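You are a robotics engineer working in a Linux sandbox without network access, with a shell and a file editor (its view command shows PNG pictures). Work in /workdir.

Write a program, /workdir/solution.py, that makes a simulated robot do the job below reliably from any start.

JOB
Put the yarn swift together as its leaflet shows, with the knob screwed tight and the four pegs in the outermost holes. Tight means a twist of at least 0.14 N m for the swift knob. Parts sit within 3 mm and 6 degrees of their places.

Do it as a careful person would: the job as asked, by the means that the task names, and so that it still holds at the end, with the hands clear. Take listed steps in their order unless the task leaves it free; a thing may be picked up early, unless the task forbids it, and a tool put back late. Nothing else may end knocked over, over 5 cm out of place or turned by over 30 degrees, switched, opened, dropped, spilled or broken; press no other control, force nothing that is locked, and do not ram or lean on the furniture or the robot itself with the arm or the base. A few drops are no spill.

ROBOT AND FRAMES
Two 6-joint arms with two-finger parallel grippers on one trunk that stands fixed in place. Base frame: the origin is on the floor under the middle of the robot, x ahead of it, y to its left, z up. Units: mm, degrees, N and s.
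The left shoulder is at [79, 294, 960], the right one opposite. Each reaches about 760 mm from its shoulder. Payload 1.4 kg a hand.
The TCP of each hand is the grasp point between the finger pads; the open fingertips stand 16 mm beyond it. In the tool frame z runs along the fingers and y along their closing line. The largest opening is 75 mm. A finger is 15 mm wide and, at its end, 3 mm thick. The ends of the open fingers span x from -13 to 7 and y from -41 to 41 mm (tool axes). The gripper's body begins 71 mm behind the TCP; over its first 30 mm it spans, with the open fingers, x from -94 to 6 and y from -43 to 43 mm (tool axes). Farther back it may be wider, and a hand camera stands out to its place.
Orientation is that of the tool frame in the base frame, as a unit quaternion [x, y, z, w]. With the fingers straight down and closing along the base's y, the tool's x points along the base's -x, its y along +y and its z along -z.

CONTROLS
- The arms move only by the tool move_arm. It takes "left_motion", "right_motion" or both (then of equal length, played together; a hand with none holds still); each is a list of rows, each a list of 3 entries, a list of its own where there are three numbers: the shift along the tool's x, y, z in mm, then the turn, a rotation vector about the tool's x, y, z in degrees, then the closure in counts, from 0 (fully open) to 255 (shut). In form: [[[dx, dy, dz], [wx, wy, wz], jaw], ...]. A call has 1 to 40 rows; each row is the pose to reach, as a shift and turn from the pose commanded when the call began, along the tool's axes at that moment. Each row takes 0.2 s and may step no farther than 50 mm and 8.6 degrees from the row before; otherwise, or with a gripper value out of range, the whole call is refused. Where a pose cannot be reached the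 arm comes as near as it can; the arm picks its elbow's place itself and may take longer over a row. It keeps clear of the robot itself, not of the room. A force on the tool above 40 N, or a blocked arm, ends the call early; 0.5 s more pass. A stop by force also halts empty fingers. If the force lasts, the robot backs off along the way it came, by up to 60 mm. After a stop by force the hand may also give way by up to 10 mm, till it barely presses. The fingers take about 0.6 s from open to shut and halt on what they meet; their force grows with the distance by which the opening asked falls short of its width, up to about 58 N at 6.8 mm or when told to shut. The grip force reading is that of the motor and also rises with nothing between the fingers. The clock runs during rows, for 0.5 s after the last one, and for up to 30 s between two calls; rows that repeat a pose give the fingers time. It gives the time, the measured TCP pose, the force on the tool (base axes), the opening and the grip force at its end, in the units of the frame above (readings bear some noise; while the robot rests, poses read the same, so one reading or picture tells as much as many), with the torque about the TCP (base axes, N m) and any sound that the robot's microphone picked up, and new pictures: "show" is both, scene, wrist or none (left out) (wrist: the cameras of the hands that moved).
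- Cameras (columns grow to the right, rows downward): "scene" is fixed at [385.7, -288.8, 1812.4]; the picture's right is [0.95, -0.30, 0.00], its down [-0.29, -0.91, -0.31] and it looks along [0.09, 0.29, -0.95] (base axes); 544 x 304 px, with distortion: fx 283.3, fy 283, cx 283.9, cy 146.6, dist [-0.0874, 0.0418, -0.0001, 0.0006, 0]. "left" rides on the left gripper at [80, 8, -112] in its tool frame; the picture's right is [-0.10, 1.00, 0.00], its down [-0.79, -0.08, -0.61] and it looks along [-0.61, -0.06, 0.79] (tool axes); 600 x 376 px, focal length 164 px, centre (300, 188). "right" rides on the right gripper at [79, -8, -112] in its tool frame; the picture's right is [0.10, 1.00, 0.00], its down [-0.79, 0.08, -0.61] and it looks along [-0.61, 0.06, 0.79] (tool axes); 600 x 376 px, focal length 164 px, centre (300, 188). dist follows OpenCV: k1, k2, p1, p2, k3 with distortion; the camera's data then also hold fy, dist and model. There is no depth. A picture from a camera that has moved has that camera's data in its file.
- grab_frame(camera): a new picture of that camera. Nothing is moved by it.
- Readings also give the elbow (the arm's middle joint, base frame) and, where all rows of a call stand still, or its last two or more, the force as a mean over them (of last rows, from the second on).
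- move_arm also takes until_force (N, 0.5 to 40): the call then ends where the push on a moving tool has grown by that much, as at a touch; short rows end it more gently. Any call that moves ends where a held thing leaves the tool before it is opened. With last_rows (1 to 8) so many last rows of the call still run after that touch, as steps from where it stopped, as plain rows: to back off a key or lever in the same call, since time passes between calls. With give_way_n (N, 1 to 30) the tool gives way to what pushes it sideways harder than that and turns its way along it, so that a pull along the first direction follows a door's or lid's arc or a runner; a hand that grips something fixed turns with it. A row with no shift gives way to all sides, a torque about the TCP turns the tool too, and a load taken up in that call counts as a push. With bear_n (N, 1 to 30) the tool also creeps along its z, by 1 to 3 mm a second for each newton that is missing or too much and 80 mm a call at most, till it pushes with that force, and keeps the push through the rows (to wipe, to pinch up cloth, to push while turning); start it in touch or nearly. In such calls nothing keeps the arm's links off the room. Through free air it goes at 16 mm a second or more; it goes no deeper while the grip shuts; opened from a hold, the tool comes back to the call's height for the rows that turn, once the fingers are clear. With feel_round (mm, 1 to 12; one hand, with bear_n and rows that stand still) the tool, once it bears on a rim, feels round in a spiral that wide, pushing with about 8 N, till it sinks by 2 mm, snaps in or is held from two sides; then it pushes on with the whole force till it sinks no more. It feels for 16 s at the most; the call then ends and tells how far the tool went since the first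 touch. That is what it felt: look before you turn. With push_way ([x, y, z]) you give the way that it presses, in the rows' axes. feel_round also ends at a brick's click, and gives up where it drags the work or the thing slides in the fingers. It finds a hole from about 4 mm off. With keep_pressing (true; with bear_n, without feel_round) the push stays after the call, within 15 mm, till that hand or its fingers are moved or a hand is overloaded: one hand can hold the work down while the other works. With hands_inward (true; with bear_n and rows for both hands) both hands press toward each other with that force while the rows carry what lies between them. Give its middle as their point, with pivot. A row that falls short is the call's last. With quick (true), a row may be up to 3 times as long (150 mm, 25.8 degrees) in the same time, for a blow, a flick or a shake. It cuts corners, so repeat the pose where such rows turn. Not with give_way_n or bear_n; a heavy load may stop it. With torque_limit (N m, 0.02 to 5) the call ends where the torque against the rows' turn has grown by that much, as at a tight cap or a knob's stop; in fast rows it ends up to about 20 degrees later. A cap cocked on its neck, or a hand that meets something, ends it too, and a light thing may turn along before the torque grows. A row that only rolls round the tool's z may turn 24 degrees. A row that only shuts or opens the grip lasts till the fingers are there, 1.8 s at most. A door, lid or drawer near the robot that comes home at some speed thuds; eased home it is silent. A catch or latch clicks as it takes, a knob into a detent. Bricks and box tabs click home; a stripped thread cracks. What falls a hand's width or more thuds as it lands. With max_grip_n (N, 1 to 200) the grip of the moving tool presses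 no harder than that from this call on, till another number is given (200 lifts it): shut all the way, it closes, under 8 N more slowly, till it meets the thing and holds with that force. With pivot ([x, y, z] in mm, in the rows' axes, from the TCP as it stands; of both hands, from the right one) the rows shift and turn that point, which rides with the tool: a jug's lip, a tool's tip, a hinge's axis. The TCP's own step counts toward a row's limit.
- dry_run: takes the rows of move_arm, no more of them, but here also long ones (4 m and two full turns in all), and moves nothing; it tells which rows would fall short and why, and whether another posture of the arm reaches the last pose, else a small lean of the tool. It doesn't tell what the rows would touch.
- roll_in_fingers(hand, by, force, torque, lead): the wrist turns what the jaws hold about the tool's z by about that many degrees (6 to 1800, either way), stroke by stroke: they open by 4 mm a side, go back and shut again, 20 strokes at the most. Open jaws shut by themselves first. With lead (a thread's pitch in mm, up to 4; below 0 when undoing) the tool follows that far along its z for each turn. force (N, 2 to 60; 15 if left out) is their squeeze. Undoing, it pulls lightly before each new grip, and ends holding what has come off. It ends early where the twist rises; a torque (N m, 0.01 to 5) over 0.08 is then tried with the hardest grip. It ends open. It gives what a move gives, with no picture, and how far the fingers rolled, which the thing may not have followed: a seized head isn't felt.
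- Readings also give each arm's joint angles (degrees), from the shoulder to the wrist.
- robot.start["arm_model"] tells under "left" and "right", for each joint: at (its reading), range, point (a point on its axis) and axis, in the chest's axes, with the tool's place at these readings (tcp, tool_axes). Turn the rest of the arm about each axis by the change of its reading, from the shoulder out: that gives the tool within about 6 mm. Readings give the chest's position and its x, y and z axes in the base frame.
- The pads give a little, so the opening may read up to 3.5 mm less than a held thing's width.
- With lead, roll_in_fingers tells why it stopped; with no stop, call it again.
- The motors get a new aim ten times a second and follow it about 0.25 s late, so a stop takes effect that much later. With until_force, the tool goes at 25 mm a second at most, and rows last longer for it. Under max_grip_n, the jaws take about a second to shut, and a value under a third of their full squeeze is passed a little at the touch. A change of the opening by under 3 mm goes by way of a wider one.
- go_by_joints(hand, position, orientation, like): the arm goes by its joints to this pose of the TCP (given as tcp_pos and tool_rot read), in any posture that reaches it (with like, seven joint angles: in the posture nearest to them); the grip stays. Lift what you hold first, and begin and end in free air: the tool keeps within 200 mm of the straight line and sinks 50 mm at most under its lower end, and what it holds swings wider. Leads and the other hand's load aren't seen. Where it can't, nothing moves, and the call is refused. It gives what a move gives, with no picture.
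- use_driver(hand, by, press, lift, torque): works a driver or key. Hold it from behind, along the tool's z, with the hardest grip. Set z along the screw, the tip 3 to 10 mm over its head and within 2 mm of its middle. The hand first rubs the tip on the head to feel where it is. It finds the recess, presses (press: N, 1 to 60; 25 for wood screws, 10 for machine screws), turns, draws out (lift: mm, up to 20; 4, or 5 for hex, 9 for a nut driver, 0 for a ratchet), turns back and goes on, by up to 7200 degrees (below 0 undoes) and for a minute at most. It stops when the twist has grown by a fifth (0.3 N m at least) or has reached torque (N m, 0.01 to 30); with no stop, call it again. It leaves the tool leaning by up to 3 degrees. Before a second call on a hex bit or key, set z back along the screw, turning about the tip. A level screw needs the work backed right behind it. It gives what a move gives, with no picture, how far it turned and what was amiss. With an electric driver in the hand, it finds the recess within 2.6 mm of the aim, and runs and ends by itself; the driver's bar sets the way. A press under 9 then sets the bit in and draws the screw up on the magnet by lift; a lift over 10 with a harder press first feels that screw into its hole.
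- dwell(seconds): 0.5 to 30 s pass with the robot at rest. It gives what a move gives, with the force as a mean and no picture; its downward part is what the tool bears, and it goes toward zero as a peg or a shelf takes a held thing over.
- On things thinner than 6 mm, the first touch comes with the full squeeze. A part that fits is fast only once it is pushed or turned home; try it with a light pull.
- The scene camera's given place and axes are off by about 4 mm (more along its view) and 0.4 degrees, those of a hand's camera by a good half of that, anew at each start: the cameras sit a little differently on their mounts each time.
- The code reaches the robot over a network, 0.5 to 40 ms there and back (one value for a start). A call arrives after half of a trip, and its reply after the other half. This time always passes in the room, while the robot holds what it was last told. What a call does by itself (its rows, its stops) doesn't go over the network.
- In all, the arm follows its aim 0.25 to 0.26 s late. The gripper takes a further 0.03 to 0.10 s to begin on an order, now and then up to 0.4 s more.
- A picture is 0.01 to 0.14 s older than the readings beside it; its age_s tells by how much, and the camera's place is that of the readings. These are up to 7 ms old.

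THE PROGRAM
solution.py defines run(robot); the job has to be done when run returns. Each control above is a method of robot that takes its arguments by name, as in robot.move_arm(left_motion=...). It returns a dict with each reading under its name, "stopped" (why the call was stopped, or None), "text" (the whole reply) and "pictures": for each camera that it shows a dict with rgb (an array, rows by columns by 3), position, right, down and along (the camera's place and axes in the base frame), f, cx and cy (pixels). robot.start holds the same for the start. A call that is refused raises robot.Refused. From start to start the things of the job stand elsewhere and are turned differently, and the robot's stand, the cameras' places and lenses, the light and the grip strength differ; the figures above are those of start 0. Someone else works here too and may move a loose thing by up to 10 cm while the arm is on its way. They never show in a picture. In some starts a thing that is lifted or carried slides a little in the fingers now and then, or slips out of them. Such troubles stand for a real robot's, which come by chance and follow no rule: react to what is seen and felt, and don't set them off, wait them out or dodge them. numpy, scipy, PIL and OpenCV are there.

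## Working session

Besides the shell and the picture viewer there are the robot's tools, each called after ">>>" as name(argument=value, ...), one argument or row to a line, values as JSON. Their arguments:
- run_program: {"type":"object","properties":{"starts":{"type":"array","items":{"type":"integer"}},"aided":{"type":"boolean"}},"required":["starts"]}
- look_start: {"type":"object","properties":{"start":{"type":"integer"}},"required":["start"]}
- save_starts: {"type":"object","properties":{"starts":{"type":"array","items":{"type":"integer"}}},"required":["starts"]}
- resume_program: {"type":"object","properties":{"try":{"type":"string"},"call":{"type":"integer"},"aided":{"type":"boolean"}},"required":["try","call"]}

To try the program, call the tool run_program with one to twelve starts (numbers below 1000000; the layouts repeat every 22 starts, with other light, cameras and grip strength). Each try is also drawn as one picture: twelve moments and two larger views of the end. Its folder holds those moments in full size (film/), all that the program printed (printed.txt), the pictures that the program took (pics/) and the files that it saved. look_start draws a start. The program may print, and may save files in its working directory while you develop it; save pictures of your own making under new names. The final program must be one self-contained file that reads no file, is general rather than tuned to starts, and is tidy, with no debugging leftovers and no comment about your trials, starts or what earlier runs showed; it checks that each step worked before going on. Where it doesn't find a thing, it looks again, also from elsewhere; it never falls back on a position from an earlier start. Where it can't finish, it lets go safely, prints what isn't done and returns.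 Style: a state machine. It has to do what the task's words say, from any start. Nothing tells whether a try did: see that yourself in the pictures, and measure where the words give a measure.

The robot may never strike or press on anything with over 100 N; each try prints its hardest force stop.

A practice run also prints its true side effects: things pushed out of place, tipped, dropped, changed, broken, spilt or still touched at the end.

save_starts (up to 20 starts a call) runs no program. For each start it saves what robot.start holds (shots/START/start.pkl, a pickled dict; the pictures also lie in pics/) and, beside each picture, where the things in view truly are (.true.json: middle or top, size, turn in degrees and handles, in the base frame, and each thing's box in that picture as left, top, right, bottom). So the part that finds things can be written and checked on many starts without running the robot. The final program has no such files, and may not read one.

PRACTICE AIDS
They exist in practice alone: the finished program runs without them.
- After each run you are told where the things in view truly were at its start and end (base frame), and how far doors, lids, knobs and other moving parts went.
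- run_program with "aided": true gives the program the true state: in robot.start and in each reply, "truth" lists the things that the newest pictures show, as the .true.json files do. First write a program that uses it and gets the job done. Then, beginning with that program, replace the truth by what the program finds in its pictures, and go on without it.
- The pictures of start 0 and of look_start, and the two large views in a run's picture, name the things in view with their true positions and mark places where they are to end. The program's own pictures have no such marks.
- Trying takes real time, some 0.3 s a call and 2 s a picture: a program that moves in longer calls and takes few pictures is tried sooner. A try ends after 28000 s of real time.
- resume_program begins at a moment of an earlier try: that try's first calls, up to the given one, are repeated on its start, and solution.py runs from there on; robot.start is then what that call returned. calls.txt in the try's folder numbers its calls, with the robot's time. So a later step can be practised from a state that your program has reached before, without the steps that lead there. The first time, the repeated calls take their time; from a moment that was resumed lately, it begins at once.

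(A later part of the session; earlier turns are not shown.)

```bash
cd /workdir && cat runs/055_start77/log.txt | cut -c1-220 | tail -n 190
```

```text
== 131 t218.9 fetch lower
 131   planned NONE
== 131 t218.9 bring_in_reach lower
 133 l pull      0.96 [648. 291. 809.] F[-0. -0.  2.] w0.0 lower 0.96/98 [620.1 113.  758. ] y-89.6 t0.0
 135 l pull      0.90 [648. 288. 785.] F[ 0. -1.  1.] w0.0 lower 0.97/100 [620.1 113.  758. ] y-89.6 t0.0
 137 l pull      0.90 [647. 289. 766.] F[-1.  1.  1.] w0.0 lower 0.87/88 [620.  112.9 758. ] y-89.6 t0.0
 139 l pull      0.92 [633. 290. 768.] F[ 6. -0.  3.] w0.0 lower 0.89/96 [614.9 112.9 758. ] y-87.6 t0.0
 141 l pull      0.95 [616. 290. 771.] F[ 7. -1.  2.] w0.0 lower 0.95/93 [606.1 112.1 758. ] y-85.8 t0.0
 143 l pull      0.94 [597. 289. 774.] F[5. 1. 3.] w0.0 lower 0.96/105 [598.5 111.7 758. ] y-83.3 t0.0
 145 l pull      0.87 [593. 285. 789.] F[ 1.  0. -2.] w0.0 lower 0.97/116 [598.3 111.5 758. ] y-83.1 t0.0
 145   pull True
== 145 t243.9 fetch lower
 145   planned lower l c 2.2 off -50 z21 pitch 30 roll  3 seat19
 148 l pick      0.85 [590. 160. 808.] F[ 0.  0. -0.] w45.8 lower 0.78/96 [598.5 111.7 758. ] y-83.0 t0.0
 150 l pick      0.83 [592. 160. 793.] F[ 1. -0.  1.] w45.8 lower 0.81/92 [598.6 111.8 758. ] y-83.0 t0.0
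 152 l pick      0.85 [594. 161. 774.] F[ 1. -0.  1.] w45.8 lower 0.78/85 [598.6 111.8 758. ] y-83.0 t0.0
 154 l pick      0.87 [591. 161. 767.] F[-1.  0.  1.] w45.8 lower 0.81/86 [598.6 111.8 758. ] y-83.0 t0.0
 157 l pick      0.85 [592. 161. 768.] F[ 1. -1.  1.] w29.8 lower 0.77/70 [598.4 110.5 758. ] y-82.9 t0.0
== 157 t262.9 insert lower
 160 l hover     0.88 [461. 127. 874.] F[ 0.  1. -1.] w29.8 lower 0.77/71 [474.1  78.5 864.2] y-75.0 t1.9 miss[ 1.8 -0.6 -0. ][-1.3  1.8 64.2]
 162 l hover     0.89 [459. 124. 859.] F[-1.  0. -1.] w29.8 lower 0.77/70 [471.7  75.6 849.1] y-75.1 t0.3 miss[ 0.   0.3 -0.2][-0.8 -2.5 49.1]
 164 l hover     0.89 [461. 126. 856.] F[-0.  0.  0.] w29.8 lower 0.77/70 [474.9  76.8 846.1] y-74.9 t0.1 miss[0.1 0.  0.1][ 0.6  0.5 46.1]
 166   let_down 30.5 [-0.2  0.5 31.1] F[ 0.3 -0.2 -1.2]
 167 l sink      0.91 [461. 126. 840.] F[ 0. -0. -1.] w29.8 lower 0.75/70 [474.2  77.1 831. ] y-74.8 t0.2 miss[-0.2  0.   0. ][-0.2  0.1 31. ]
 172   let_down -3 [0.6 0.8 0.7] F[-0.4 -0.1  2.3]
 173 l sink      0.86 [462. 126. 810.] F[-0. -0.  2.] w29.8 lower 0.76/69 [475.2  76.8 800.8] y-74.9 t0.1 miss[-0.  -0.1 -0.1][0.5 0.9 0.8]
== 174 t288.4 verify lower
 175 l verify    0.86 [464. 125. 810.] F[0. 0. 1.] w41.9 lower 0.84/81 [474.9  76.3 800.4] y-74.9 t0.2
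== 176 t290.1 fetch upper
 176   planned upper l c11.7 off -67 z25 pitch 38 roll 15 seat 0
== 176 t290.1 bring_in_reach upper
 176   planned upper l c16.2 off -64 z25 pitch-10 roll-18 seat 1
 176   planned NONE
 179 l pull      0.69 [679.  57. 804.] F[-5.  2.  0.] w0.0 upper 0.58/102 [653.1  50.6 758. ] y-89.2 t0.0
 181 l pull      0.77 [680.  56. 790.] F[0. 1. 1.] w0.0 upper 0.73/95 [653.2  50.6 758. ] y-89.1 t0.0
 183 l pull      0.84 [679.  56. 768.] F[-3.  0.  2.] w0.0 upper 0.86/82 [653.3  50.6 758. ] y-89.2 t0.0
 185 l pull      0.81 [679.  55. 764.] F[ 2. -1.  1.] w0.0 upper 0.79/74 [653.4  50.6 758. ] y-89.2 t0.0
 187 l pull      0.88 [662.  55. 766.] F[ 7. -2.  1.] w0.0 upper 0.95/75 [637.8  50.3 758. ] y-89.0 t0.0
 189 l pull      0.87 [641.  55. 767.] F[ 7. -2.  1.] w0.0 upper 0.97/75 [618.3  49.9 758. ] y-89.3 t0.0
 191 l pull      0.94 [642.  52. 790.] F[-0. -0. -1.] w0.0 upper 1.00/94 [618.3  50.1 758. ] y-89.3 t0.0
 191   pull True
== 191 t312.7 fetch upper
 191   planned upper l c 5.2 off -39 z23 pitch 39 roll  9 seat 0
 194 l pick      0.83 [618.  89. 809.] F[ 0. -0.  1.] w45.8 upper 0.90/92 [617.8  50.2 758. ] y-89.2 t0.0
 196 l pick      0.78 [616.  89. 792.] F[ 6. -2. -1.] w45.8 upper 0.90/86 [617.6  50.2 758. ] y-89.2 t0.0
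 198 l pick      0.82 [615.  90. 773.] F[-4.  1.  1.] w45.8 upper 0.90/79 [617.5  50.1 758. ] y-89.2 t0.0
 200 l pick      0.82 [615.  90. 773.] F[-6.  0.  2.] w30.4 upper 0.83/67 [617.6  51.  758. ] y-89.3 t0.0
== 200 t329.5 insert upper
 203 l hover     0.94 [435.  63. 868.] F[-3.  3. -1.] w30.4 upper 0.78/55 [471.9  75.4 853. ] y15.6 t4.7 miss[-0.7  4.6  0.3][-0.3 -3.3 52.8]
 205 l hover     0.93 [438.  65. 857.] F[ 1. -4. -2.] w30.4 upper 0.78/55 [475.8  75.7 841.9] y15.2 t0.1 miss[-0.3 -0.1 -0.1][ 1.4  0.6 41.7]
 207 l hover     0.93 [437.  66. 853.] F[ 0.  0. -0.] w30.4 upper 0.80/55 [474.7  76.7 837.8] y15.2 t0.1 miss[-0.2 -0.2 -0.1][ 0.  -0.1 37.5]
 209   let_down 21.5 [ 0.2  0.9 21.8] F[ 0.1 -0.7 -0.7]
 210 l sink      0.89 [437.  67. 836.] F[ 0. -1. -1.] w30.4 upper 0.82/58 [474.4  78.  821.4] y15.3 t0.5 miss[-0.1  0.4  0. ][-1.5 -0.1 21.2]
 211   let_down 22 [-0.2  1.8 20.4] F[0.5 0.  0. ]
 212 l sink      0.89 [437.  67. 836.] F[0. 0. 0.] w30.4 upper 0.81/60 [474.3  78.1 821. ] y15.5 t0.4 miss[-0.   0.3  0.1][-1.5 -0.2 20.7]
 213 l hover     0.89 [437.  67. 836.] F[0. 0. 0.] w30.4 upper 0.81/60 [474.2  78.  821. ] y15.5 t0.4 miss[-0.   0.3  0.2][-1.4 -0.3 20.7]
 216   let_down -3 [ 0.1 -0.5  9.6] F[-2.5 -1.2  4.1]
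 217 l sink      0.87 [438.  65. 824.] F[-2. -1.  4.] w30.4 upper 0.81/64 [475.3  76.5 810.1] y15.3 t0.8 miss[0.5 0.3 0.1][0.1 0.1 9.8]
 218   wiggle [-0.7  1.1  9.3] F[ 1.1 -1.5  0.8]
 219   let_down -3 [0.6 1.1 9.5] F[-1.  -0.2  3.8]
 220 l sink      0.87 [438.  66. 824.] F[-1. -0.  4.] w30.4 upper 0.83/65 [475.2  77.3 809.8] y14.9 t1.3 miss[ 0.8  0.4 -0.1][-0.3  0.3  9.5]
 221   wiggle [-0.9  0.4  8.4] F[ 1.8 -2.2  1.1]
 222   let_down -3 [0.8 1.3 8.6] F[-0.2 -1.6  4.1]
 223 l sink      0.85 [437.  67. 823.] F[-0. -2.  4.] w30.1 upper 0.76/67 [475.2  77.7 809.6] y14.7 t2.4 miss[ 1.8  0.5 -0.1][-0.5  0.7  9.4]
 224   let_down 22 [-0.7 -0.3 20.2] F[-0.8 -1.  -3.5]
 225 l sink      0.88 [437.  67. 835.] F[-1. -1. -4.] w30.1 upper 0.77/62 [474.3  77.8 820.3] y15.1 t0.8 miss[ 0.2 -0.2  0.5][-1.1  0.  20. ]
 226 l hover     0.88 [437.  67. 835.] F[-1. -1. -4.] w30.1 upper 0.77/62 [474.4  77.8 820.3] y15.1 t0.8 miss[ 0.2 -0.2  0.5][-1.   0.1 20. ]
 227   let_down -3 [ 0.7  0.4 20.3] F[-1.8  0.1  0.7]
 228 l sink      0.89 [438.  66. 836.] F[-2.  0.  1.] w30.1 upper 0.78/61 [475.3  77.2 820.8] y14.7 t0.7 miss[ 0.2 -0.1 -0.1][-0.4  0.8 20.5]
 229   wiggle [-3.6  2.   9.6] F[ 3.6 -2.4 -2.1]
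 230   let_down -3 [-0.9  2.1  9.4] F[-1.8  0.8  3.4]
 231 l sink      0.87 [436.  67. 824.] F[-2.  1.  3.] w30.1 upper 0.77/67 [473.2  77.9 809.6] y14.9 t1.0 miss[ 0.3  0.6 -0.2][-0.5  0.6  9.3]
 232   wiggle [-0.2  0.6  8.1] F[ 1.8 -1.7  0.6]
 233   let_down -3 [-0.   0.2  8.4] F[-1.  -1.   4.1]
 234 l sink      0.85 [435.  67. 823.] F[-1. -1.  4.] w30.1 upper 0.72/68 [473.5  77.9 809.7] y14.7 t2.7 miss[ 2.   0.4 -0.2][-0.4  1.2  9.4]
 235   let_down 22 [ 0.1  2.1 21.3] F[-0.3 -0.2 -2.9]
 236 l sink      0.90 [434.  67. 836.] F[-0. -0. -3.] w30.1 upper 0.78/62 [471.6  78.8 821.5] y15.2 t0.8 miss[0.2 0.2 0.5][-1.5 -0.4 21.2]
 237 l hover     0.90 [434.  67. 836.] F[-0. -0. -3.] w30.1 upper 0.78/62 [471.6  78.8 821.5] y15.2 t0.8 miss[0.2 0.2 0.5][-1.6 -0.3 21.2]
 239 l hover     0.91 [435.  66. 836.] F[-0. -1. -2.] w30.1 upper 0.84/62 [472.3  77.  820.9] y14.9 t0.5 miss[-0.1 -0.3  0.1][ 0.2 -0.  20.6]
 242   let_down -3 [1.8 0.1 9.6] F[-1.5  0.5  4. ]
 243 l sink      0.87 [436.  67. 823.] F[-2.  0.  4.] w30.1 upper 0.81/69 [472.7  77.9 809.4] y14.9 t1.6 miss[0.8 0.7 0. ][-0.7  0.4  9.1]
 244   wiggle [-0.6  0.8  8.1] F[ 2.  -2.1  0.5]
 245   let_down -3 [0.5 0.7 8.4] F[-2.2  0.2  4. ]
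 246 l sink      0.87 [436.  67. 823.] F[-2.  0.  4.] w29.8 upper 0.80/69 [472.8  78.  809.1] y14.7 t2.4 miss[ 1.5  0.6 -0.1][-0.7  0.5  8.8]
 247   wiggle [-0.3  1.1  7.5] F[ 2.6 -2.8  0.4]
 248   let_down -3 [1.4 1.4 7.8] F[-1.1 -0.7  3.7]
 249 l sink      0.87 [436.  67. 822.] F[-1. -1.  4.] w29.8 upper 0.74/71 [473.2  78.1 809.3] y14.3 t3.0 miss[2.  0.6 0.3][-0.6  0.9  9. ]
 250   let_down 22 [ 0.2  0.6 20.7] F[-0.8  0.6 -2.5]
 251 l sink      0.91 [436.  68. 835.] F[-1.  1. -2.] w29.8 upper 0.71/67 [472.9  78.3 820.5] y14.2 t1.0 miss[ 0.1  0.2 -0.2][-1.   0.4 20.2]
 252 l hover     0.91 [436.  68. 835.] F[-1.  1. -2.] w29.8 upper 0.72/66 [473.   78.3 820.6] y14.2 t1.0 miss[ 0.1  0.2 -0.1][-1.   0.4 20.3]
 254   let_down -3 [0.5 0.1 8.6] F[-1.7  0.8  4.2]
 255 l sink      0.88 [437.  67. 824.] F[-2.  1.  4.] w29.8 upper 0.75/73 [473.6  77.6 809.3] y14.3 t0.8 miss[-0.   0.2 -0.1][-0.2  0.5  8.9]
 256   wiggle [-0.3  0.7  8.3] F[ 2.4 -2.3  1. ]
 257   let_down -3 [ 0.3 -0.6  8.8] F[-2.7  0.3  4.8]
 258 l sink      0.86 [437.  67. 823.] F[-3.  0.  5.] w29.8 upper 0.74/71 [473.9  77.4 809.1] y14.2 t2.1 miss[1.1 0.5 0.8][-0.   1.   8.8]
 259   wiggle [0.3 0.7 8.2] F[ 2.9 -2.9  0.6]
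 260   let_down -3 [1.5 0.6 8.3] F[-1.4 -1.1  4.5]
 261 l sink      0.87 [437.  67. 823.] F[-1. -1.  4.] w29.8 upper 0.82/74 [474.1  77.4 809.1] y13.2 t2.4 miss[1.3 0.2 0.9][0.3 1.2 8.7]
!! 261 upper/insert: the upper does not go down the bolt ['thread']
== 261 t437.6 recover upper
== 261 t437.6 insert upper
 262   let_down 22 [ 0.   0.4 20. ] F[-0.6  0.3 -3.7]
 263 l sink      0.91 [435.  68. 835.] F[-1.  0. -4.] w29.8 upper 0.77/69 [472.7  77.3 820.2] y12.2 t1.1 miss[ 0.1  0.4 -0.4][-0.  -0.  19.9]
 264 l hover     0.91 [435.  68. 835.] F[-1.  0. -4.] w29.8 upper 0.79/68 [472.7  77.3 820.3] y12.2 t1.2 miss[ 0.2  0.4 -0.4][-0.   0.  19.9]
 266   let_down -3 [ 1.5 -0.5 17.2] F[-1.1 -0.1  4.1]
 267 l sink      0.89 [437.  68. 832.] F[-1. -0.  4.] w29.8 upper 0.81/72 [474.2  77.2 817.6] y12.3 t1.1 miss[ 0.  -0.2  0.2][ 0.4  1.4 17.3]
 268   wiggle [-0.  -0.4 16.1] F[ 1.3 -1.3  1.9]
 269   let_down -3 [ 1.6 -0.8 16.9] F[-1.6 -0.6  4.7]
 270 l sink      0.78 [437.  68. 831.] F[-2. -1.  5.] w29.8 upper 0.78/72 [474.2  76.9 817.5] y12.0 t1.9 miss[0.7 0.3 0.8][ 0.2  1.2 17.1]
 271   wiggle [-1.5  0.9  9.4] F[ 3.5 -2.3 -1.6]
 272   let_down -3 [ 0.5 -0.3  9.3] F[-1.3  0.9  3.1]
 273 l sink      0.89 [436.  68. 824.] F[-1.  1.  3.] w29.8 upper 0.72/71 [473.6  77.2 809.5] y11.5 t1.3 miss[ 0.  -0.1  0.1][-0.3  0.5  9.1]
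 274   let_down 22 [-0.2  0.7 20.3] F[-0.1  0.  -2.9]
 275 l sink      0.91 [436.  68. 835.] F[-0.  0. -3.] w29.8 upper 0.74/68 [473.   77.1 820.2] y11.5 t1.2 miss[-0.   0.5 -0.2][-0.5  0.1 19.8]
 276 l hover     0.90 [436.  68. 835.] F[-0.  0. -3.] w29.8 upper 0.72/67 [473.1  77.1 820.1] y11.5 t1.2 miss[ 0.   0.6 -0.1][-0.5 -0.  19.8]
 279   let_down -3 [ 0.  -0.2  8.6] F[-1.7  0.6  4.2]
 280 l sink      0.87 [436.  68. 824.] F[-2.  1.  4.] w29.8 upper 0.70/71 [473.2  76.6 809.4] y11.6 t1.3 miss[ 0.3 -0.1  0.6][0.4 0.  9. ]
 281   wiggle [-0.1 -0.4  8.8] F[ 1.7 -1.4  1.1]
 282   let_down -3 [ 0.6 -0.8  9.4] F[-1.7  0.7  4.5]
 283 l sink      0.90 [436.  68. 824.] F[-2.  1.  4.] w29.4 upper 0.72/70 [473.7  76.6 809.6] y11.0 t1.5 miss[ 0.3 -0.1 -0.4][-0.   0.2  9.3]
 284   wiggle [-0.3  0.4  8.8] F[ 2.4 -1.4 -1.6]
 285   let_down -3 [-0.3 -0.5  9.2] F[-4.5  3.2  3.3]
 286 l sink      0.89 [436.  68. 823.] F[-4.  3.  3.] w29.4 upper 0.74/72 [473.7  76.4 809.8] y11.4 t2.1 miss[ 0.7  0.1 -0.4][-0.1  0.2  9.4]
 287   let_down 22 [-0.2  1.3 21.7] F[-0.3  0.  -3.7]
 288 l sink      0.89 [435.  67. 837.] F[-0.  0. -4.] w29.4 upper 0.75/67 [472.3  76.1 822.1] y11.6 t1.3 miss[-0.1  0.3 -0.7][ 0.1 -1.1 21.8]
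 289 l hover     0.90 [435.  67. 837.] F[-0.  0. -4.] w29.4 upper 0.76/67 [472.3  76.1 822.1] y11.6 t1.4 miss[ 0.   0.5 -0.4][ 0.2 -1.  21.8]
 291 l hover     0.91 [436.  66. 837.] F[-1.  0. -1.] w29.4 upper 0.71/68 [473.6  75.6 822.3] y12.0 t1.3 miss[0.2 0.1 0.3][ 1.   0.4 21.9]
 293 l hover     0.91 [437.  68. 836.] F[-1. -2.  3.] w29.4 upper 0.80/66 [474.9  76.5 822.1] y11.7 t1.4 miss[0.4 0.2 0. ][ 0.3  1.8 21.7]
 295 l hover     0.92 [437.  68. 835.] F[-2. -1.  5.] w29.4 upper 0.81/69 [475.4  76.5 821.9] y11.4 t3.1 miss[ 2.2 -0.  -0.3][ 0.5  2.4 21.5]
 297 l hover     0.92 [438.  68. 835.] F[-4.  2.  3.] w29.4 upper 0.82/69 [475.1  76.5 821.3] y11.7 t1.7 miss[ 0.8 -0.2 -0. ][ 0.7  1.9 20.9]
 299   let_down -3 [ 1.9 -1.1 17.7] F[-4.9  1.4  5.6]
 300 l sink      0.80 [437.  68. 832.] F[-5.  1.  6.] w29.4 upper 0.81/69 [474.9  76.4 818. ] y11.7 t1.6 miss[ 0.6 -0.4 -0. ][ 0.7  1.8 17.6]
 301   wiggle [-0.1 -0.9 16.5] F[ 1.6 -0.6  1.8]
 302   let_down -3 [ 1.5 -0.5 16.7] F[-1.7 -0.9  6. ]
 303 l sink      0.80 [437.  67. 831.] F[-2. -1.  6.] w29.4 upper 0.85/73 [474.4  76.3 817.2] y11.7 t1.5 miss[0.4 0.  2.8][ 0.5  1.  16.8]
 304   wiggle [ 0.3 -1.  16.5] F[ 2.2 -1.1  2.2]
 305   let_down -3 [ 1.1 -0.9 16.6] F[-1.8  1.2  5.6]
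 306 l sink      0.82 [437.  69. 831.] F[-2.  1.  6.] w29.4 upper 0.85/70 [474.7  76.3 817.2] y9.1 t1.5 miss[ 0.4 -0.1  0.8][ 0.6  1.1 16.8]
 307   let_down 22 [ 0.2  0.  18.1] F[ 1.6 -2.2 -3.1]
 308 l sink      0.94 [436.  70. 832.] F[ 2. -2. -3.] w29.4 upper 0.81/71 [473.8  76.4 817.7] y8.2 t1.1 miss[0.  0.4 0.1][ 0.4  0.1 17.4]
 309 l hover     0.94 [436.  70. 832.] F[ 2. -2. -3.] w29.4 upper 0.81/71 [473.8  76.4 817.7] y8.2 t1.1 miss[0.1 0.4 0.1][ 0.5  0.1 17.3]
 311   let_down -3 [ 1.9 -0.2  8.4] F[-2.7  0.7  5.2]
 312 l sink      0.93 [438.  71. 823.] F[-3.  1.  5.] w29.4 upper 0.83/75 [475.6  77.  809.2] y8.1 t1.4 miss[ 0.5 -0.4  0.6][0.6 2.  8.8]
 313   wiggle [ 1.6 -1.1  8.5] F[ 1.2 -1.4  1.9]
 314   let_down -3 [ 1.8 -1.2  9.2] F[-1.6  0.3  5.1]
 315 l sink      0.93 [438.  70. 823.] F[-2.  0.  5.] w29.4 upper 0.81/76 [475.7  76.9 809.4] y7.9 t2.0 miss[0.9 0.  0.4][0.3 1.8 9. ]
 316   wiggle [ 1.9 -0.3  8.4] F[ 2.8 -1.1  1.6]
 317   let_down -3 [ 1.9 -0.4  8.5] F[-2.6  1.3  4.6]
 318 l sink      0.93 [438.  71. 823.] F[-3.  1.  5.] w29.4 upper 0.77/74 [476.   77.  809.1] y7.8 t2.2 miss[ 1.  -0.2  0.2][0.3 2.  8.7]
!! 318 upper/insert: the upper does not go down the bolt ['thread']
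== 318 t534.9 recover upper
== 319 t536.8 verify upper
 320 l verify    0.92 [439.  70. 816.] F[-0. -0.  2.] w41.6 upper 0.83/72 [474.9  77.5 808.8] y7.7 t0.2
!! 321 upper/verify: the upper does not sit right []
== 321 t538.9 give_up upper
== 323 t542.1 withdraw upper
END ['upper', 'washer', 'knob', 'tightening', 'peg1', 'peg2', 'peg3', 'peg4', 'inspection'] {'upper': 3} real 804 cpu 36
```

View /workdir/runs/055_start77/film.png

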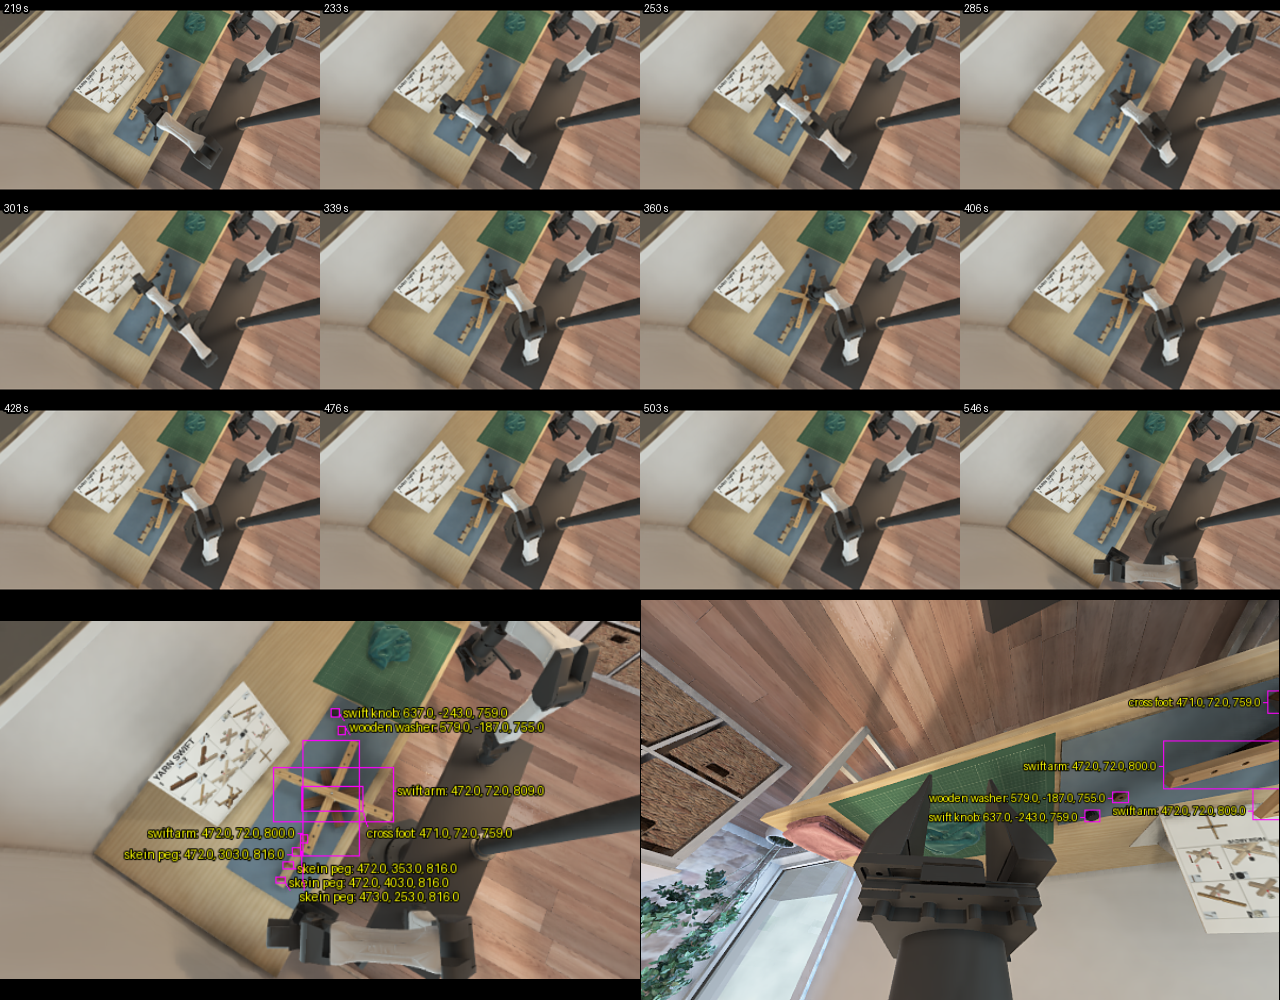

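```bash
cd /workdir && cat /tmp/raw.py; ls runs/055_start77/pics | head -50 | tr '\n' ' '; python /tmp/raw.py 055_start77 "[148,175,203]" "(100,0,500,376)" 1.5
```

```text
import sys,pickle,cv2,numpy as np
run,calls,box,z=sys.argv[1],eval(sys.argv[2]),eval(sys.argv[3]),float(sys.argv[4])
R={}
with open(f'/workdir/runs/{run}/replies.pkl','rb') as f:
    try:
        while True:
            x=pickle.load(f)
            if x[0] in calls: R[x[0]]=x[3]
    except EOFError: pass
ims=[]
for c in calls:
    p=list(R[c]['pictures'].values())[0]
    im=cv2.imdecode(p['rgb'],1)[::-1,::-1,::-1]
    x0,y0,x1,y1=[v//2 for v in box]
    a=cv2.resize(im[y0:y1,x0:x1],None,fx=2*z,fy=2*z,interpolation=cv2.INTER_CUBIC)
    o=cv2.imread(f'/workdir/runs/{run}/ov/{c:04d}.jpg')[2*y0:2*y1,2*x0:2*x1]
    o=cv2.resize(o,None,fx=z,fy=z,interpolation=cv2.INTER_CUBIC)
    a=a.copy(); cv2.putText(a,str(c),(3,20),0,.7,(0,0,255),2)
    ims.append(np.vstack([a,o]))
n=(len(ims)+1)//2 if len(ims)>5 else len(ims)
ims+= [ims[0]*0]*(-len(ims)%n)
cv2.imwrite('/workdir/v/s.png',np.vstack([np.hstack(ims[i:i+n]) for i in range(0,len(ims),n)]))
158_scene.json 158_scene.png 160_left.json 160_left.png 163_left.json 163_left.png 165_left.json 165_left.png 167_left.json 167_left.png 169_left.json 169_left.png 171_left.json 171_left.png 173_left.json 173_left.png 177_left.json 177_left.png 179_left.json 179_left.png 181_left.json 181_left.png 183_left.json 183_left.png 186_left.json 186_left.png 190_left.json 190_left.png 192_left.json 192_left.png 194_left.json 194_left.png 197_left.json 197_left.png 204_left.json 204_left.png 206_left.json 206_left.png 211_left.json 211_left.png 213_left.json 213_left.png 215_left.json 215_left.png 217_left.json 217_left.png 219_left.json 219_left.png 221_left.json 221_left.png 
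```

```bash
cd /workdir && python /tmp/raw.py 055_start77 "[148,175,203]" "(400,100,800,500)" 1.3
```

```text
(no output)
```

View /workdir/v/s.png

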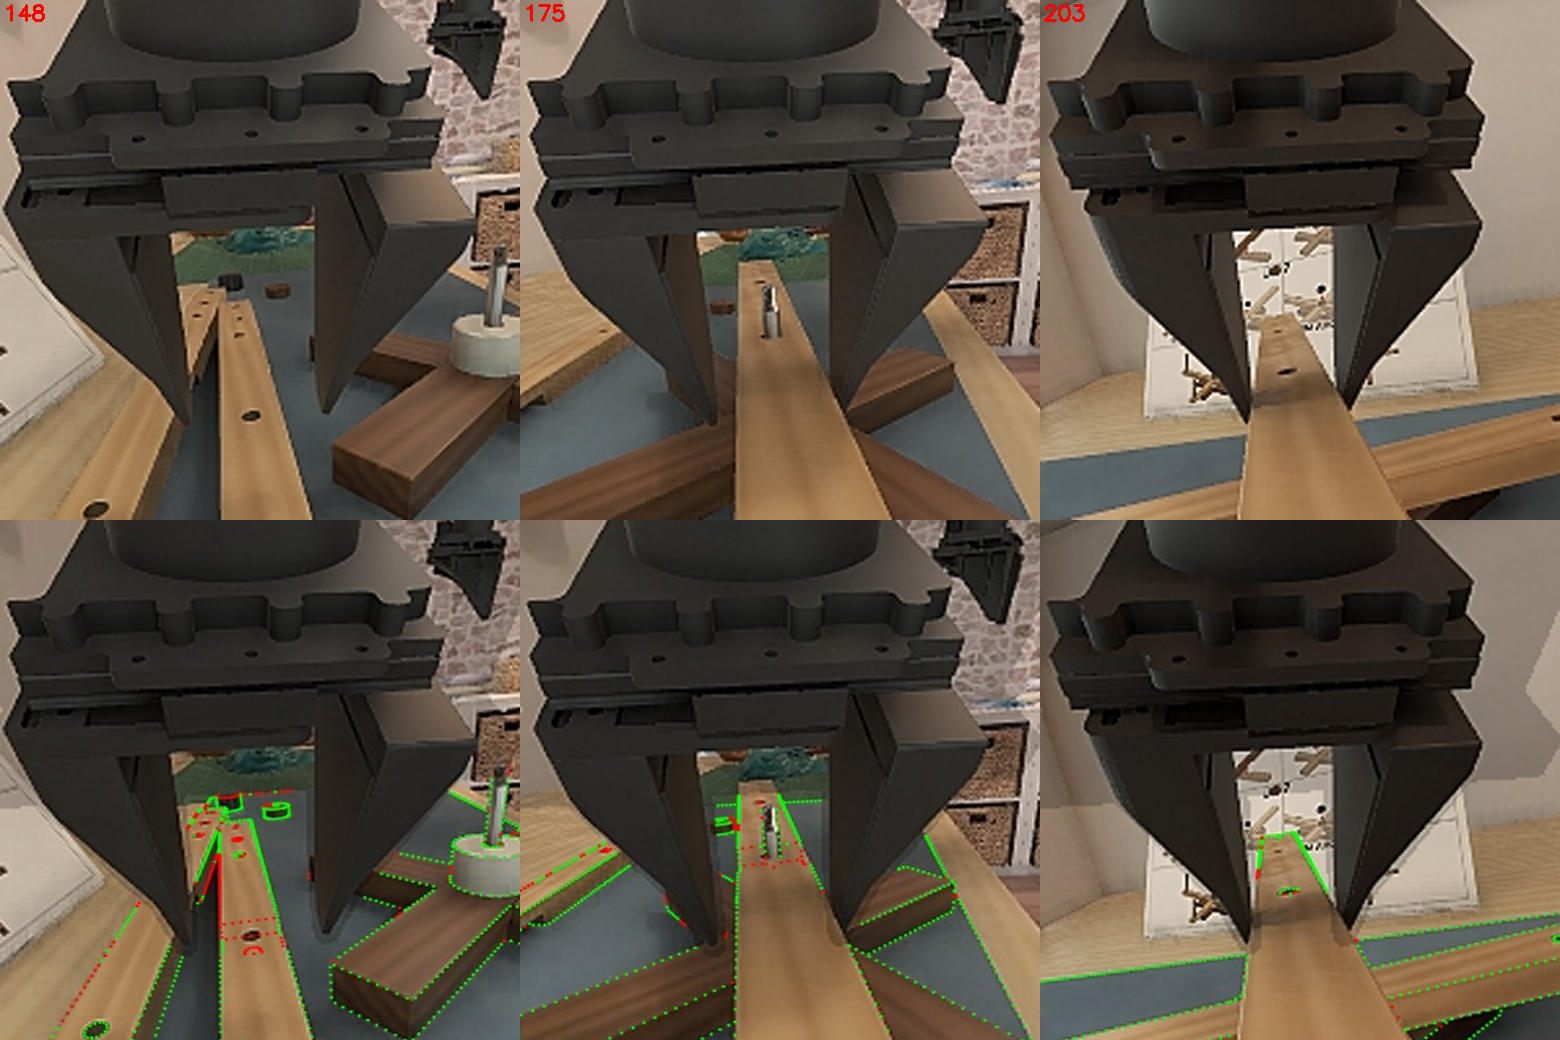

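```bash
cd /workdir && dev/mk dev/head.py dev/full.py
```

```text
(no output)
```

>>> run_program(
  starts=[85,86,87,88,89,90,91,92,93,94,95,96],
)

```text
start 85: the program ran to its end; ended at 827 s after 462 calls; force stops 0; side effects: none; picture: runs/056_start85/film.png
truly, at the start (base frame, mm): cross foot middle [510.0, -511.0, 755.0], turned 161.0 degrees; nylon spacer middle [487.0, -413.0, 760.0], turned 62.0 degrees; wooden washer middle [598.0, -384.0, 755.0], turned 112.0 degrees; swift arm middle [587.0, -47.0, 758.0], turned -90.0 degrees; swift arm middle [648.0, -107.0, 758.0], turned -90.0 degrees; skein peg middle [472.0, 253.0, 816.0], turned -90.0 degrees; skein peg middle [472.0, 203.0, 816.0], turned -90.0 degrees; skein peg middle [472.0, 153.0, 816.0], turned -90.0 degrees; skein peg middle [472.0, 103.0, 816.0], turned -90.0 degrees; swift knob middle [416.0, -310.0, 759.0], turned 94.0 degrees; swift base middle [472.0, -77.0, 790.0], turned -45.0 degrees; blue parts board middle [522.0, -77.0, 754.0], turned -90.0 degrees
truly, at the end (base frame, mm): cross foot middle [464.0, -80.0, 759.0], turned -136.0 degrees; nylon spacer middle [464.0, -80.0, 780.0], turned 92.0 degrees; wooden washer middle [464.0, -80.0, 815.0], turned 124.0 degrees; swift arm middle [464.0, -81.0, 800.0], turned -135.0 degrees; swift arm middle [464.0, -81.0, 800.0], turned 134.0 degrees; skein peg middle [603.0, -224.0, 856.0], turned -145.0 degrees; skein peg middle [606.0, 60.0, 856.0], turned -150.0 degrees; skein peg middle [321.0, -221.0, 856.0], turned -165.0 degrees; skein peg middle [325.0, 63.0, 856.0], turned -102.0 degrees; swift knob middle [464.0, -80.0, 832.0], turned -156.0 degrees
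END [] {} real 1734 cpu 81

start 86: the program ran to its end; ended at 838 s after 466 calls; force stops 0; side effects: none; picture: runs/056_start86/film.png
truly, at the start (base frame, mm): cross foot middle [416.0, -418.0, 758.0], turned 103.0 degrees; nylon spacer middle [543.0, -437.0, 757.0], turned 169.0 degrees; wooden washer middle [627.0, -352.0, 755.0], turned -159.0 degrees; swift arm middle [587.0, 3.0, 758.0], turned -90.0 degrees; swift arm middle [648.0, -57.0, 758.0], turned -90.0 degrees; skein peg middle [472.0, 303.0, 816.0], turned -90.0 degrees; skein peg middle [472.0, 253.0, 816.0], turned -90.0 degrees; skein peg middle [472.0, 203.0, 816.0], turned -90.0 degrees; skein peg middle [472.0, 153.0, 816.0], turned -90.0 degrees; swift knob middle [374.0, -207.0, 759.0], turned 41.0 degrees; swift base middle [472.0, -27.0, 790.0], turned -45.0 degrees; blue parts board middle [522.0, -27.0, 754.0], turned -90.0 degrees
truly, at the end (base frame, mm): cross foot middle [463.0, -33.0, 759.0], turned -136.0 degrees; nylon spacer middle [464.0, -32.0, 780.0], turned -99.0 degrees; wooden washer middle [463.0, -33.0, 815.0], turned -72.0 degrees; swift arm middle [464.0, -33.0, 800.0], turned -47.0 degrees; swift arm middle [464.0, -33.0, 800.0], turned -137.0 degrees; skein peg middle [610.0, 103.0, 856.0], turned 11.0 degrees; skein peg middle [600.0, -179.0, 856.0], turned -126.0 degrees; skein peg middle [317.0, -169.0, 856.0], turned -36.0 degrees; skein peg middle [327.0, 113.0, 856.0], turned -58.0 degrees; swift knob middle [464.0, -33.0, 832.0], turned 112.0 degrees
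END [] {} real 1742 cpu 80

start 87: the program ran to its end; ended at 768 s after 429 calls; force stops 0; side effects: none; picture: runs/056_start87/film.png
truly, at the start (base frame, mm): cross foot middle [386.0, -209.0, 759.0], turned -92.0 degrees; nylon spacer middle [559.0, -256.0, 760.0], turned -149.0 degrees; wooden washer middle [600.0, -344.0, 755.0], turned 143.0 degrees; swift arm middle [587.0, 53.0, 758.0], turned -90.0 degrees; swift arm middle [648.0, -7.0, 758.0], turned -90.0 degrees; skein peg middle [472.0, 353.0, 816.0], turned -90.0 degrees; skein peg middle [472.0, 303.0, 816.0], turned -90.0 degrees; skein peg middle [472.0, 253.0, 816.0], turned -90.0 degrees; skein peg middle [472.0, 203.0, 816.0], turned -90.0 degrees; swift knob middle [481.0, -388.0, 755.0], turned 40.0 degrees; swift base middle [472.0, 23.0, 790.0], turned -45.0 degrees; blue parts board middle [522.0, 23.0, 754.0], turned -90.0 degrees
truly, at the end (base frame, mm): cross foot middle [471.0, 23.0, 759.0], turned -136.0 degrees; nylon spacer middle [471.0, 23.0, 780.0], turned -119.0 degrees; wooden washer middle [471.0, 23.0, 815.0], turned 159.0 degrees; swift arm middle [471.0, 23.0, 800.0], turned -134.0 degrees; swift arm middle [471.0, 23.0, 800.0], turned 135.0 degrees; skein peg middle [612.0, -119.0, 856.0], turned 167.0 degrees; skein peg middle [331.0, -120.0, 856.0], turned 163.0 degrees; skein peg middle [330.0, 165.0, 856.0], turned -169.0 degrees; skein peg middle [611.0, 166.0, 856.0], turned 126.0 degrees; swift knob middle [471.0, 23.0, 832.0], turned 139.0 degrees
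END [] {} real 1577 cpu 73

start 88: the program ran to its end; ended at 923 s after 513 calls; force stops 0; side effects: none; picture: runs/056_start88/film.png
truly, at the start (base frame, mm): cross foot middle [373.0, -214.0, 759.0], turned 83.0 degrees; nylon spacer middle [526.0, -386.0, 757.0], turned -2.0 degrees; wooden washer middle [543.0, -237.0, 755.0], turned 76.0 degrees; swift arm middle [587.0, 53.0, 758.0], turned -90.0 degrees; swift arm middle [648.0, -7.0, 758.0], turned -90.0 degrees; skein peg middle [472.0, 353.0, 816.0], turned -90.0 degrees; skein peg middle [472.0, 303.0, 816.0], turned -90.0 degrees; skein peg middle [472.0, 253.0, 816.0], turned -90.0 degrees; skein peg middle [472.0, 203.0, 816.0], turned -90.0 degrees; swift knob middle [565.0, -291.0, 759.0], turned -40.0 degrees
truly, at the end (base frame, mm): cross foot middle [466.0, 26.0, 759.0], turned 37.0 degrees; nylon spacer middle [466.0, 26.0, 780.0], turned 73.0 degrees; wooden washer middle [466.0, 26.0, 815.0], turned 67.0 degrees; swift arm middle [466.0, 26.0, 800.0], turned -145.0 degrees; swift arm middle [466.0, 26.0, 800.0], turned -54.0 degrees; skein peg middle [583.0, -137.0, 856.0], turned 165.0 degrees; skein peg middle [303.0, -90.0, 856.0], turned 136.0 degrees; skein peg middle [349.0, 188.0, 856.0], turned -132.0 degrees; skein peg middle [629.0, 141.0, 856.0], turned -156.0 degrees; swift knob middle [466.0, 26.0, 832.0], turned 31.0 degrees
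  STOP 146 t: 243.5
left_tcp_pos: [588.2, 28.3, 909.7]
left_tool_rot: [0.688, 0.639, -0.157, 0.308]
left_wrist_force: [-6.6, 1.1, -1.3]
left_torque: [0.05, -0.03, 0.04]
left_width: 0.0
left_grip_force: 44.6
left_joint angles: [22.3, 60.0, 0.0, 35.5, 56.8, 59.4, -64.1]
left_elbow: [290.3, 206.0, 1092.1]
right_t
!! 146 upper/insert: the left arm stopped: stopped in row 12 (left hand): the held thing left the tool; the commanded pose is now the measured one ['thread', 'approach', 'travel']
END [] {'upper': 1} real 1975 cpu 94

start 89: the program ran to its end; ended at 786 s after 444 calls; force stops 0; side effects: none; picture: runs/056_start89/film.png
truly, at the start (base frame, mm): cross foot middle [391.0, -382.0, 759.0], turned -104.0 degrees; nylon spacer middle [568.0, -408.0, 760.0], turned 27.0 degrees; wooden washer middle [631.0, -457.0, 755.0], turned -116.0 degrees; swift arm middle [587.0, -97.0, 758.0], turned -90.0 degrees; swift arm middle [648.0, -157.0, 758.0], turned -90.0 degrees; skein peg middle [472.0, 203.0, 816.0], turned -90.0 degrees; skein peg middle [472.0, 153.0, 816.0], turned -90.0 degrees; skein peg middle [472.0, 103.0, 816.0], turned -90.0 degrees; skein peg middle [472.0, 53.0, 816.0], turned -90.0 degrees; swift knob middle [536.0, -468.0, 759.0], turned 136.0 degrees
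truly, at the end (base frame, mm): cross foot middle [465.0, -124.0, 759.0], turned 44.0 degrees; nylon spacer middle [465.0, -123.0, 780.0], turned 60.0 degrees; wooden washer middle [465.0, -124.0, 815.0], turned -129.0 degrees; swift arm middle [465.0, -125.0, 800.0], turned -137.0 degrees; swift arm middle [465.0, -125.0, 800.0], turned 133.0 degrees; skein peg middle [601.0, -271.0, 856.0], turned -170.0 degrees; skein peg middle [319.0, -261.0, 856.0], turned 124.0 degrees; skein peg middle [611.0, 12.0, 856.0], turned -126.0 degrees; skein peg middle [328.0, 21.0, 856.0], turned -148.0 degrees; swift knob middle [465.0, -124.0, 832.0], turned -163.0 degrees
END [] {} real 1683 cpu 72

start 90: the program ran to its end; ended at 927 s after 507 calls; force stops 0; side effects: none; picture: runs/056_start90/film.png
truly, at the start (base frame, mm): cross foot middle [472.0, -297.0, 759.0], turned -90.0 degrees; nylon spacer middle [470.0, -486.0, 751.0], turned 75.0 degrees; wooden washer middle [407.0, -216.0, 746.0], turned 119.0 degrees; swift arm middle [637.0, 3.0, 758.0], turned -90.0 degrees; swift arm middle [698.0, -57.0, 758.0], turned -90.0 degrees; skein peg middle [522.0, 303.0, 816.0], turned -90.0 degrees; skein peg middle [522.0, 253.0, 816.0], turned -90.0 degrees; skein peg middle [522.0, 203.0, 816.0], turned -90.0 degrees; skein peg middle [522.0, 153.0, 816.0], turned -90.0 degrees; swift knob middle [531.0, -154.0, 759.0], turned 151.0 degrees
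truly, at the end (base frame, mm): cross foot middle [522.0, -26.0, 759.0], turned -137.0 degrees; nylon spacer middle [521.0, -27.0, 780.0], turned 92.0 degrees; wooden washer middle [521.0, -26.0, 815.0], turned 136.0 degrees; swift arm middle [521.0, -26.0, 800.0], turned -137.0 degrees; swift arm middle [521.0, -26.0, 800.0], turned 132.0 degrees; skein peg middle [656.0, -173.0, 856.0], turned -80.0 degrees; skein peg middle [668.0, 110.0, 856.0], turned -81.0 degrees; skein peg middle [375.0, -162.0, 856.0], turned -127.0 degrees; skein peg middle [386.0, 122.0, 856.0], turned -171.0 degrees; swift knob middle [521.0, -26.0, 832.0], turned -166.0 degrees
END [] {} real 1816 cpu 95

start 91: the program ran to its end; ended at 755 s after 432 calls; force stops 0; side effects: none; picture: runs/056_start91/film.png
truly, at the start (base frame, mm): cross foot middle [458.0, -543.0, 757.0], turned -151.0 degrees; nylon spacer middle [355.0, -417.0, 755.0], turned -82.0 degrees; wooden washer middle [421.0, -265.0, 755.0], turned 82.0 degrees; swift arm middle [587.0, -97.0, 758.0], turned -90.0 degrees; swift arm middle [648.0, -157.0, 758.0], turned -90.0 degrees; skein peg middle [472.0, 203.0, 816.0], turned -90.0 degrees; skein peg middle [472.0, 153.0, 816.0], turned -90.0 degrees; skein peg middle [472.0, 103.0, 816.0], turned -90.0 degrees; skein peg middle [472.0, 53.0, 816.0], turned -90.0 degrees; swift knob middle [565.0, -433.0, 759.0], turned -147.0 degrees
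truly, at the end (base frame, mm): cross foot middle [465.0, -128.0, 759.0], turned -136.0 degrees; nylon spacer middle [465.0, -128.0, 780.0], turned -96.0 degrees; wooden washer middle [465.0, -128.0, 815.0], turned 52.0 degrees; swift arm middle [465.0, -128.0, 800.0], turned -136.0 degrees; swift arm middle [465.0, -128.0, 800.0], turned 133.0 degrees; skein peg middle [609.0, 11.0, 856.0], turned -151.0 degrees; skein peg middle [321.0, -266.0, 856.0], turned -61.0 degrees; skein peg middle [602.0, -273.0, 856.0], turned -137.0 degrees; skein peg middle [327.0, 17.0, 856.0], turned -80.0 degrees; swift knob middle [465.0, -128.0, 832.0], turned -87.0 degrees
END [] {} real 1581 cpu 74

start 92: the program ran to its end; ended at 823 s after 450 calls; force stops 0; side effects: none; picture: runs/056_start92/film.png
truly, at the start (base frame, mm): cross foot middle [422.0, -347.0, 759.0], turned -90.0 degrees; nylon spacer middle [582.0, -388.0, 760.0], turned -171.0 degrees; wooden washer middle [495.0, -312.0, 755.0], turned -18.0 degrees; swift arm middle [587.0, -47.0, 758.0], turned -90.0 degrees; swift arm middle [648.0, -107.0, 758.0], turned -90.0 degrees; skein peg middle [472.0, 253.0, 816.0], turned -90.0 degrees; skein peg middle [472.0, 203.0, 816.0], turned -90.0 degrees; skein peg middle [472.0, 153.0, 816.0], turned -90.0 degrees; skein peg middle [472.0, 103.0, 816.0], turned -90.0 degrees; swift knob middle [496.0, -246.0, 759.0], turned 152.0 degrees
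truly, at the end (base frame, mm): cross foot middle [468.0, -78.0, 759.0], turned 44.0 degrees; nylon spacer middle [468.0, -78.0, 780.0], turned -139.0 degrees; wooden washer middle [468.0, -78.0, 815.0], turned -45.0 degrees; swift arm middle [469.0, -78.0, 800.0], turned -137.0 degrees; swift arm middle [469.0, -78.0, 800.0], turned 133.0 degrees; skein peg middle [604.0, -224.0, 856.0], turned -171.0 degrees; skein peg middle [321.0, -213.0, 856.0], turned 145.0 degrees; skein peg middle [616.0, 57.0, 856.0], turned 144.0 degrees; skein peg middle [333.0, 69.0, 856.0], turned 99.0 degrees; swift knob middle [468.0, -78.0, 832.0], turned 89.0 degrees
END [] {} real 1742 cpu 74

start 93: the program ran to its end; ended at 894 s after 499 calls; force stops 0; side effects: none; picture: runs/056_start93/film.png
truly, at the start (base frame, mm): cross foot middle [482.0, -412.0, 757.0], turned 104.0 degrees; nylon spacer middle [513.0, -235.0, 760.0], turned -76.0 degrees; wooden washer middle [575.0, -328.0, 755.0], turned 143.0 degrees; swift arm middle [587.0, 53.0, 758.0], turned -90.0 degrees; swift arm middle [648.0, -7.0, 758.0], turned -90.0 degrees; skein peg middle [472.0, 353.0, 816.0], turned -90.0 degrees; skein peg middle [472.0, 303.0, 816.0], turned -90.0 degrees; skein peg middle [472.0, 253.0, 816.0], turned -90.0 degrees; skein peg middle [472.0, 203.0, 816.0], turned -90.0 degrees; swift knob middle [497.0, -102.0, 759.0], turned -70.0 degrees; swift base middle [472.0, 23.0, 790.0], turned -45.0 degrees; blue parts board middle [522.0, 23.0, 754.0], turned -90.0 degrees
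truly, at the end (base frame, mm): cross foot middle [463.0, 15.0, 759.0], turned -137.0 degrees; nylon spacer middle [463.0, 15.0, 780.0], turned -28.0 degrees; wooden washer middle [463.0, 14.0, 815.0], turned -141.0 degrees; swift arm middle [463.0, 14.0, 800.0], turned -48.0 degrees; swift arm middle [463.0, 14.0, 800.0], turned -138.0 degrees; skein peg middle [612.0, 147.0, 856.0], turned -59.0 degrees; skein peg middle [598.0, -134.0, 856.0], turned 95.0 degrees; skein peg middle [328.0, 162.0, 856.0], turned -104.0 degrees; skein peg middle [314.0, -119.0, 856.0], turned -82.0 degrees; swift knob middle [463.0, 15.0, 832.0], turned -80.0 degrees
END [] {} real 1918 cpu 94

start 94: the program ran to its end; ended at 838 s after 455 calls; force stops 0; side effects: none; picture: runs/056_start94/film.png
truly, at the start (base frame, mm): cross foot middle [422.0, -297.0, 759.0], turned -90.0 degrees; nylon spacer middle [342.0, -322.0, 751.0], turned -86.0 degrees; wooden washer middle [579.0, -330.0, 755.0], turned 89.0 degrees; swift arm middle [587.0, 3.0, 758.0], turned -90.0 degrees; swift arm middle [648.0, -57.0, 758.0], turned -90.0 degrees; skein peg middle [472.0, 303.0, 816.0], turned -90.0 degrees; skein peg middle [472.0, 253.0, 816.0], turned -90.0 degrees; skein peg middle [472.0, 203.0, 816.0], turned -90.0 degrees; skein peg middle [472.0, 153.0, 816.0], turned -90.0 degrees; swift knob middle [570.0, -384.0, 759.0], turned -77.0 degrees
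truly, at the end (base frame, mm): cross foot middle [461.0, -31.0, 759.0], turned 31.0 degrees; nylon spacer middle [461.0, -31.0, 780.0], turned -115.0 degrees; wooden washer middle [462.0, -31.0, 815.0], turned 162.0 degrees; swift arm middle [462.0, -31.0, 800.0], turned -62.0 degrees; swift arm middle [462.0, -31.0, 800.0], turned -151.0 degrees; skein peg middle [636.0, 67.0, 856.0], turned -140.0 degrees; skein peg middle [557.0, -207.0, 856.0], turned -146.0 degrees; skein peg middle [367.0, 145.0, 856.0], turned -71.0 degrees; skein peg middle [287.0, -129.0, 856.0], turned -139.0 degrees; swift knob middle [461.0, -31.0, 832.0], turned -18.0 degrees
END [] {} real 1754 cpu 76

start 95: the program ran to its end; ended at 918 s after 496 calls; force stops 0; side effects: none; picture: runs/056_start95/film.png
truly, at the start (base frame, mm): cross foot middle [462.0, -371.0, 758.0], turned 69.0 degrees; nylon spacer middle [574.0, -412.0, 751.0], turned -111.0 degrees; wooden washer middle [367.0, -299.0, 753.0], turned -62.0 degrees; swift arm middle [587.0, 53.0, 758.0], turned -90.0 degrees; swift arm middle [648.0, -7.0, 758.0], turned -90.0 degrees; skein peg middle [472.0, 353.0, 816.0], turned -90.0 degrees; skein peg middle [472.0, 303.0, 816.0], turned -90.0 degrees; skein peg middle [472.0, 253.0, 816.0], turned -90.0 degrees; skein peg middle [472.0, 203.0, 816.0], turned -90.0 degrees; swift knob middle [558.0, -296.0, 759.0], turned -128.0 degrees; swift base middle [472.0, 23.0, 790.0], turned -45.0 degrees; blue parts board middle [522.0, 23.0, 754.0], turned -90.0 degrees
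truly, at the end (base frame, mm): cross foot middle [469.0, 19.0, 759.0], turned 44.0 degrees; nylon spacer middle [469.0, 19.0, 780.0], turned -62.0 degrees; wooden washer middle [469.0, 19.0, 815.0], turned -157.0 degrees; swift arm middle [468.0, 19.0, 800.0], turned -135.0 degrees; swift arm middle [468.0, 19.0, 800.0], turned 134.0 degrees; skein peg middle [607.0, -126.0, 856.0], turned -171.0 degrees; skein peg middle [326.0, -122.0, 856.0], turned 124.0 degrees; skein peg middle [330.0, 163.0, 856.0], turned -149.0 degrees; skein peg middle [611.0, 159.0, 856.0], turned -169.0 degrees; swift knob middle [469.0, 19.0, 832.0], turned -61.0 degrees
!! 37 survey/begin: the foot is not to be found ['survey', 'search']
!! 56 foot/fetch: the foot lies elsewhere ['pick', 'check_place']
END [] {'survey': 1, 'foot': 1} real 1775 cpu 135

start 96: the program ran to its end; ended at 791 s after 438 calls; force stops 0; side effects: none; picture: runs/056_start96/film.png
truly, at the start (base frame, mm): cross foot middle [444.0, -266.0, 759.0], turned -66.0 degrees; nylon spacer middle [531.0, -93.0, 760.0], turned 86.0 degrees; wooden washer middle [558.0, -292.0, 755.0], turned -14.0 degrees; swift arm middle [587.0, 103.0, 758.0], turned -90.0 degrees; swift arm middle [648.0, 43.0, 758.0], turned -90.0 degrees; skein peg middle [472.0, 403.0, 816.0], turned -90.0 degrees; skein peg middle [472.0, 353.0, 816.0], turned -90.0 degrees; skein peg middle [472.0, 303.0, 816.0], turned -90.0 degrees; skein peg middle [472.0, 253.0, 816.0], turned -90.0 degrees; swift knob middle [579.0, -153.0, 759.0], turned -6.0 degrees; swift base middle [472.0, 73.0, 790.0], turned -45.0 degrees; blue parts board middle [522.0, 73.0, 754.0], turned -90.0 degrees
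truly, at the end (base frame, mm): cross foot middle [471.0, 72.0, 759.0], turned 44.0 degrees; nylon spacer middle [471.0, 72.0, 780.0], turned 114.0 degrees; wooden washer middle [471.0, 71.0, 815.0], turned 58.0 degrees; swift arm middle [471.0, 72.0, 800.0], turned -47.0 degrees; swift arm middle [471.0, 72.0, 800.0], turned 42.0 degrees; skein peg middle [619.0, 206.0, 856.0], turned -126.0 degrees; skein peg middle [607.0, -74.0, 856.0], turned -171.0 degrees; skein peg middle [322.0, -62.0, 856.0], turned -81.0 degrees; skein peg middle [334.0, 218.0, 856.0], turned -148.0 degrees; swift knob middle [471.0, 72.0, 832.0], turned 20.0 degrees
END [] {} real 1646 cpu 80
```

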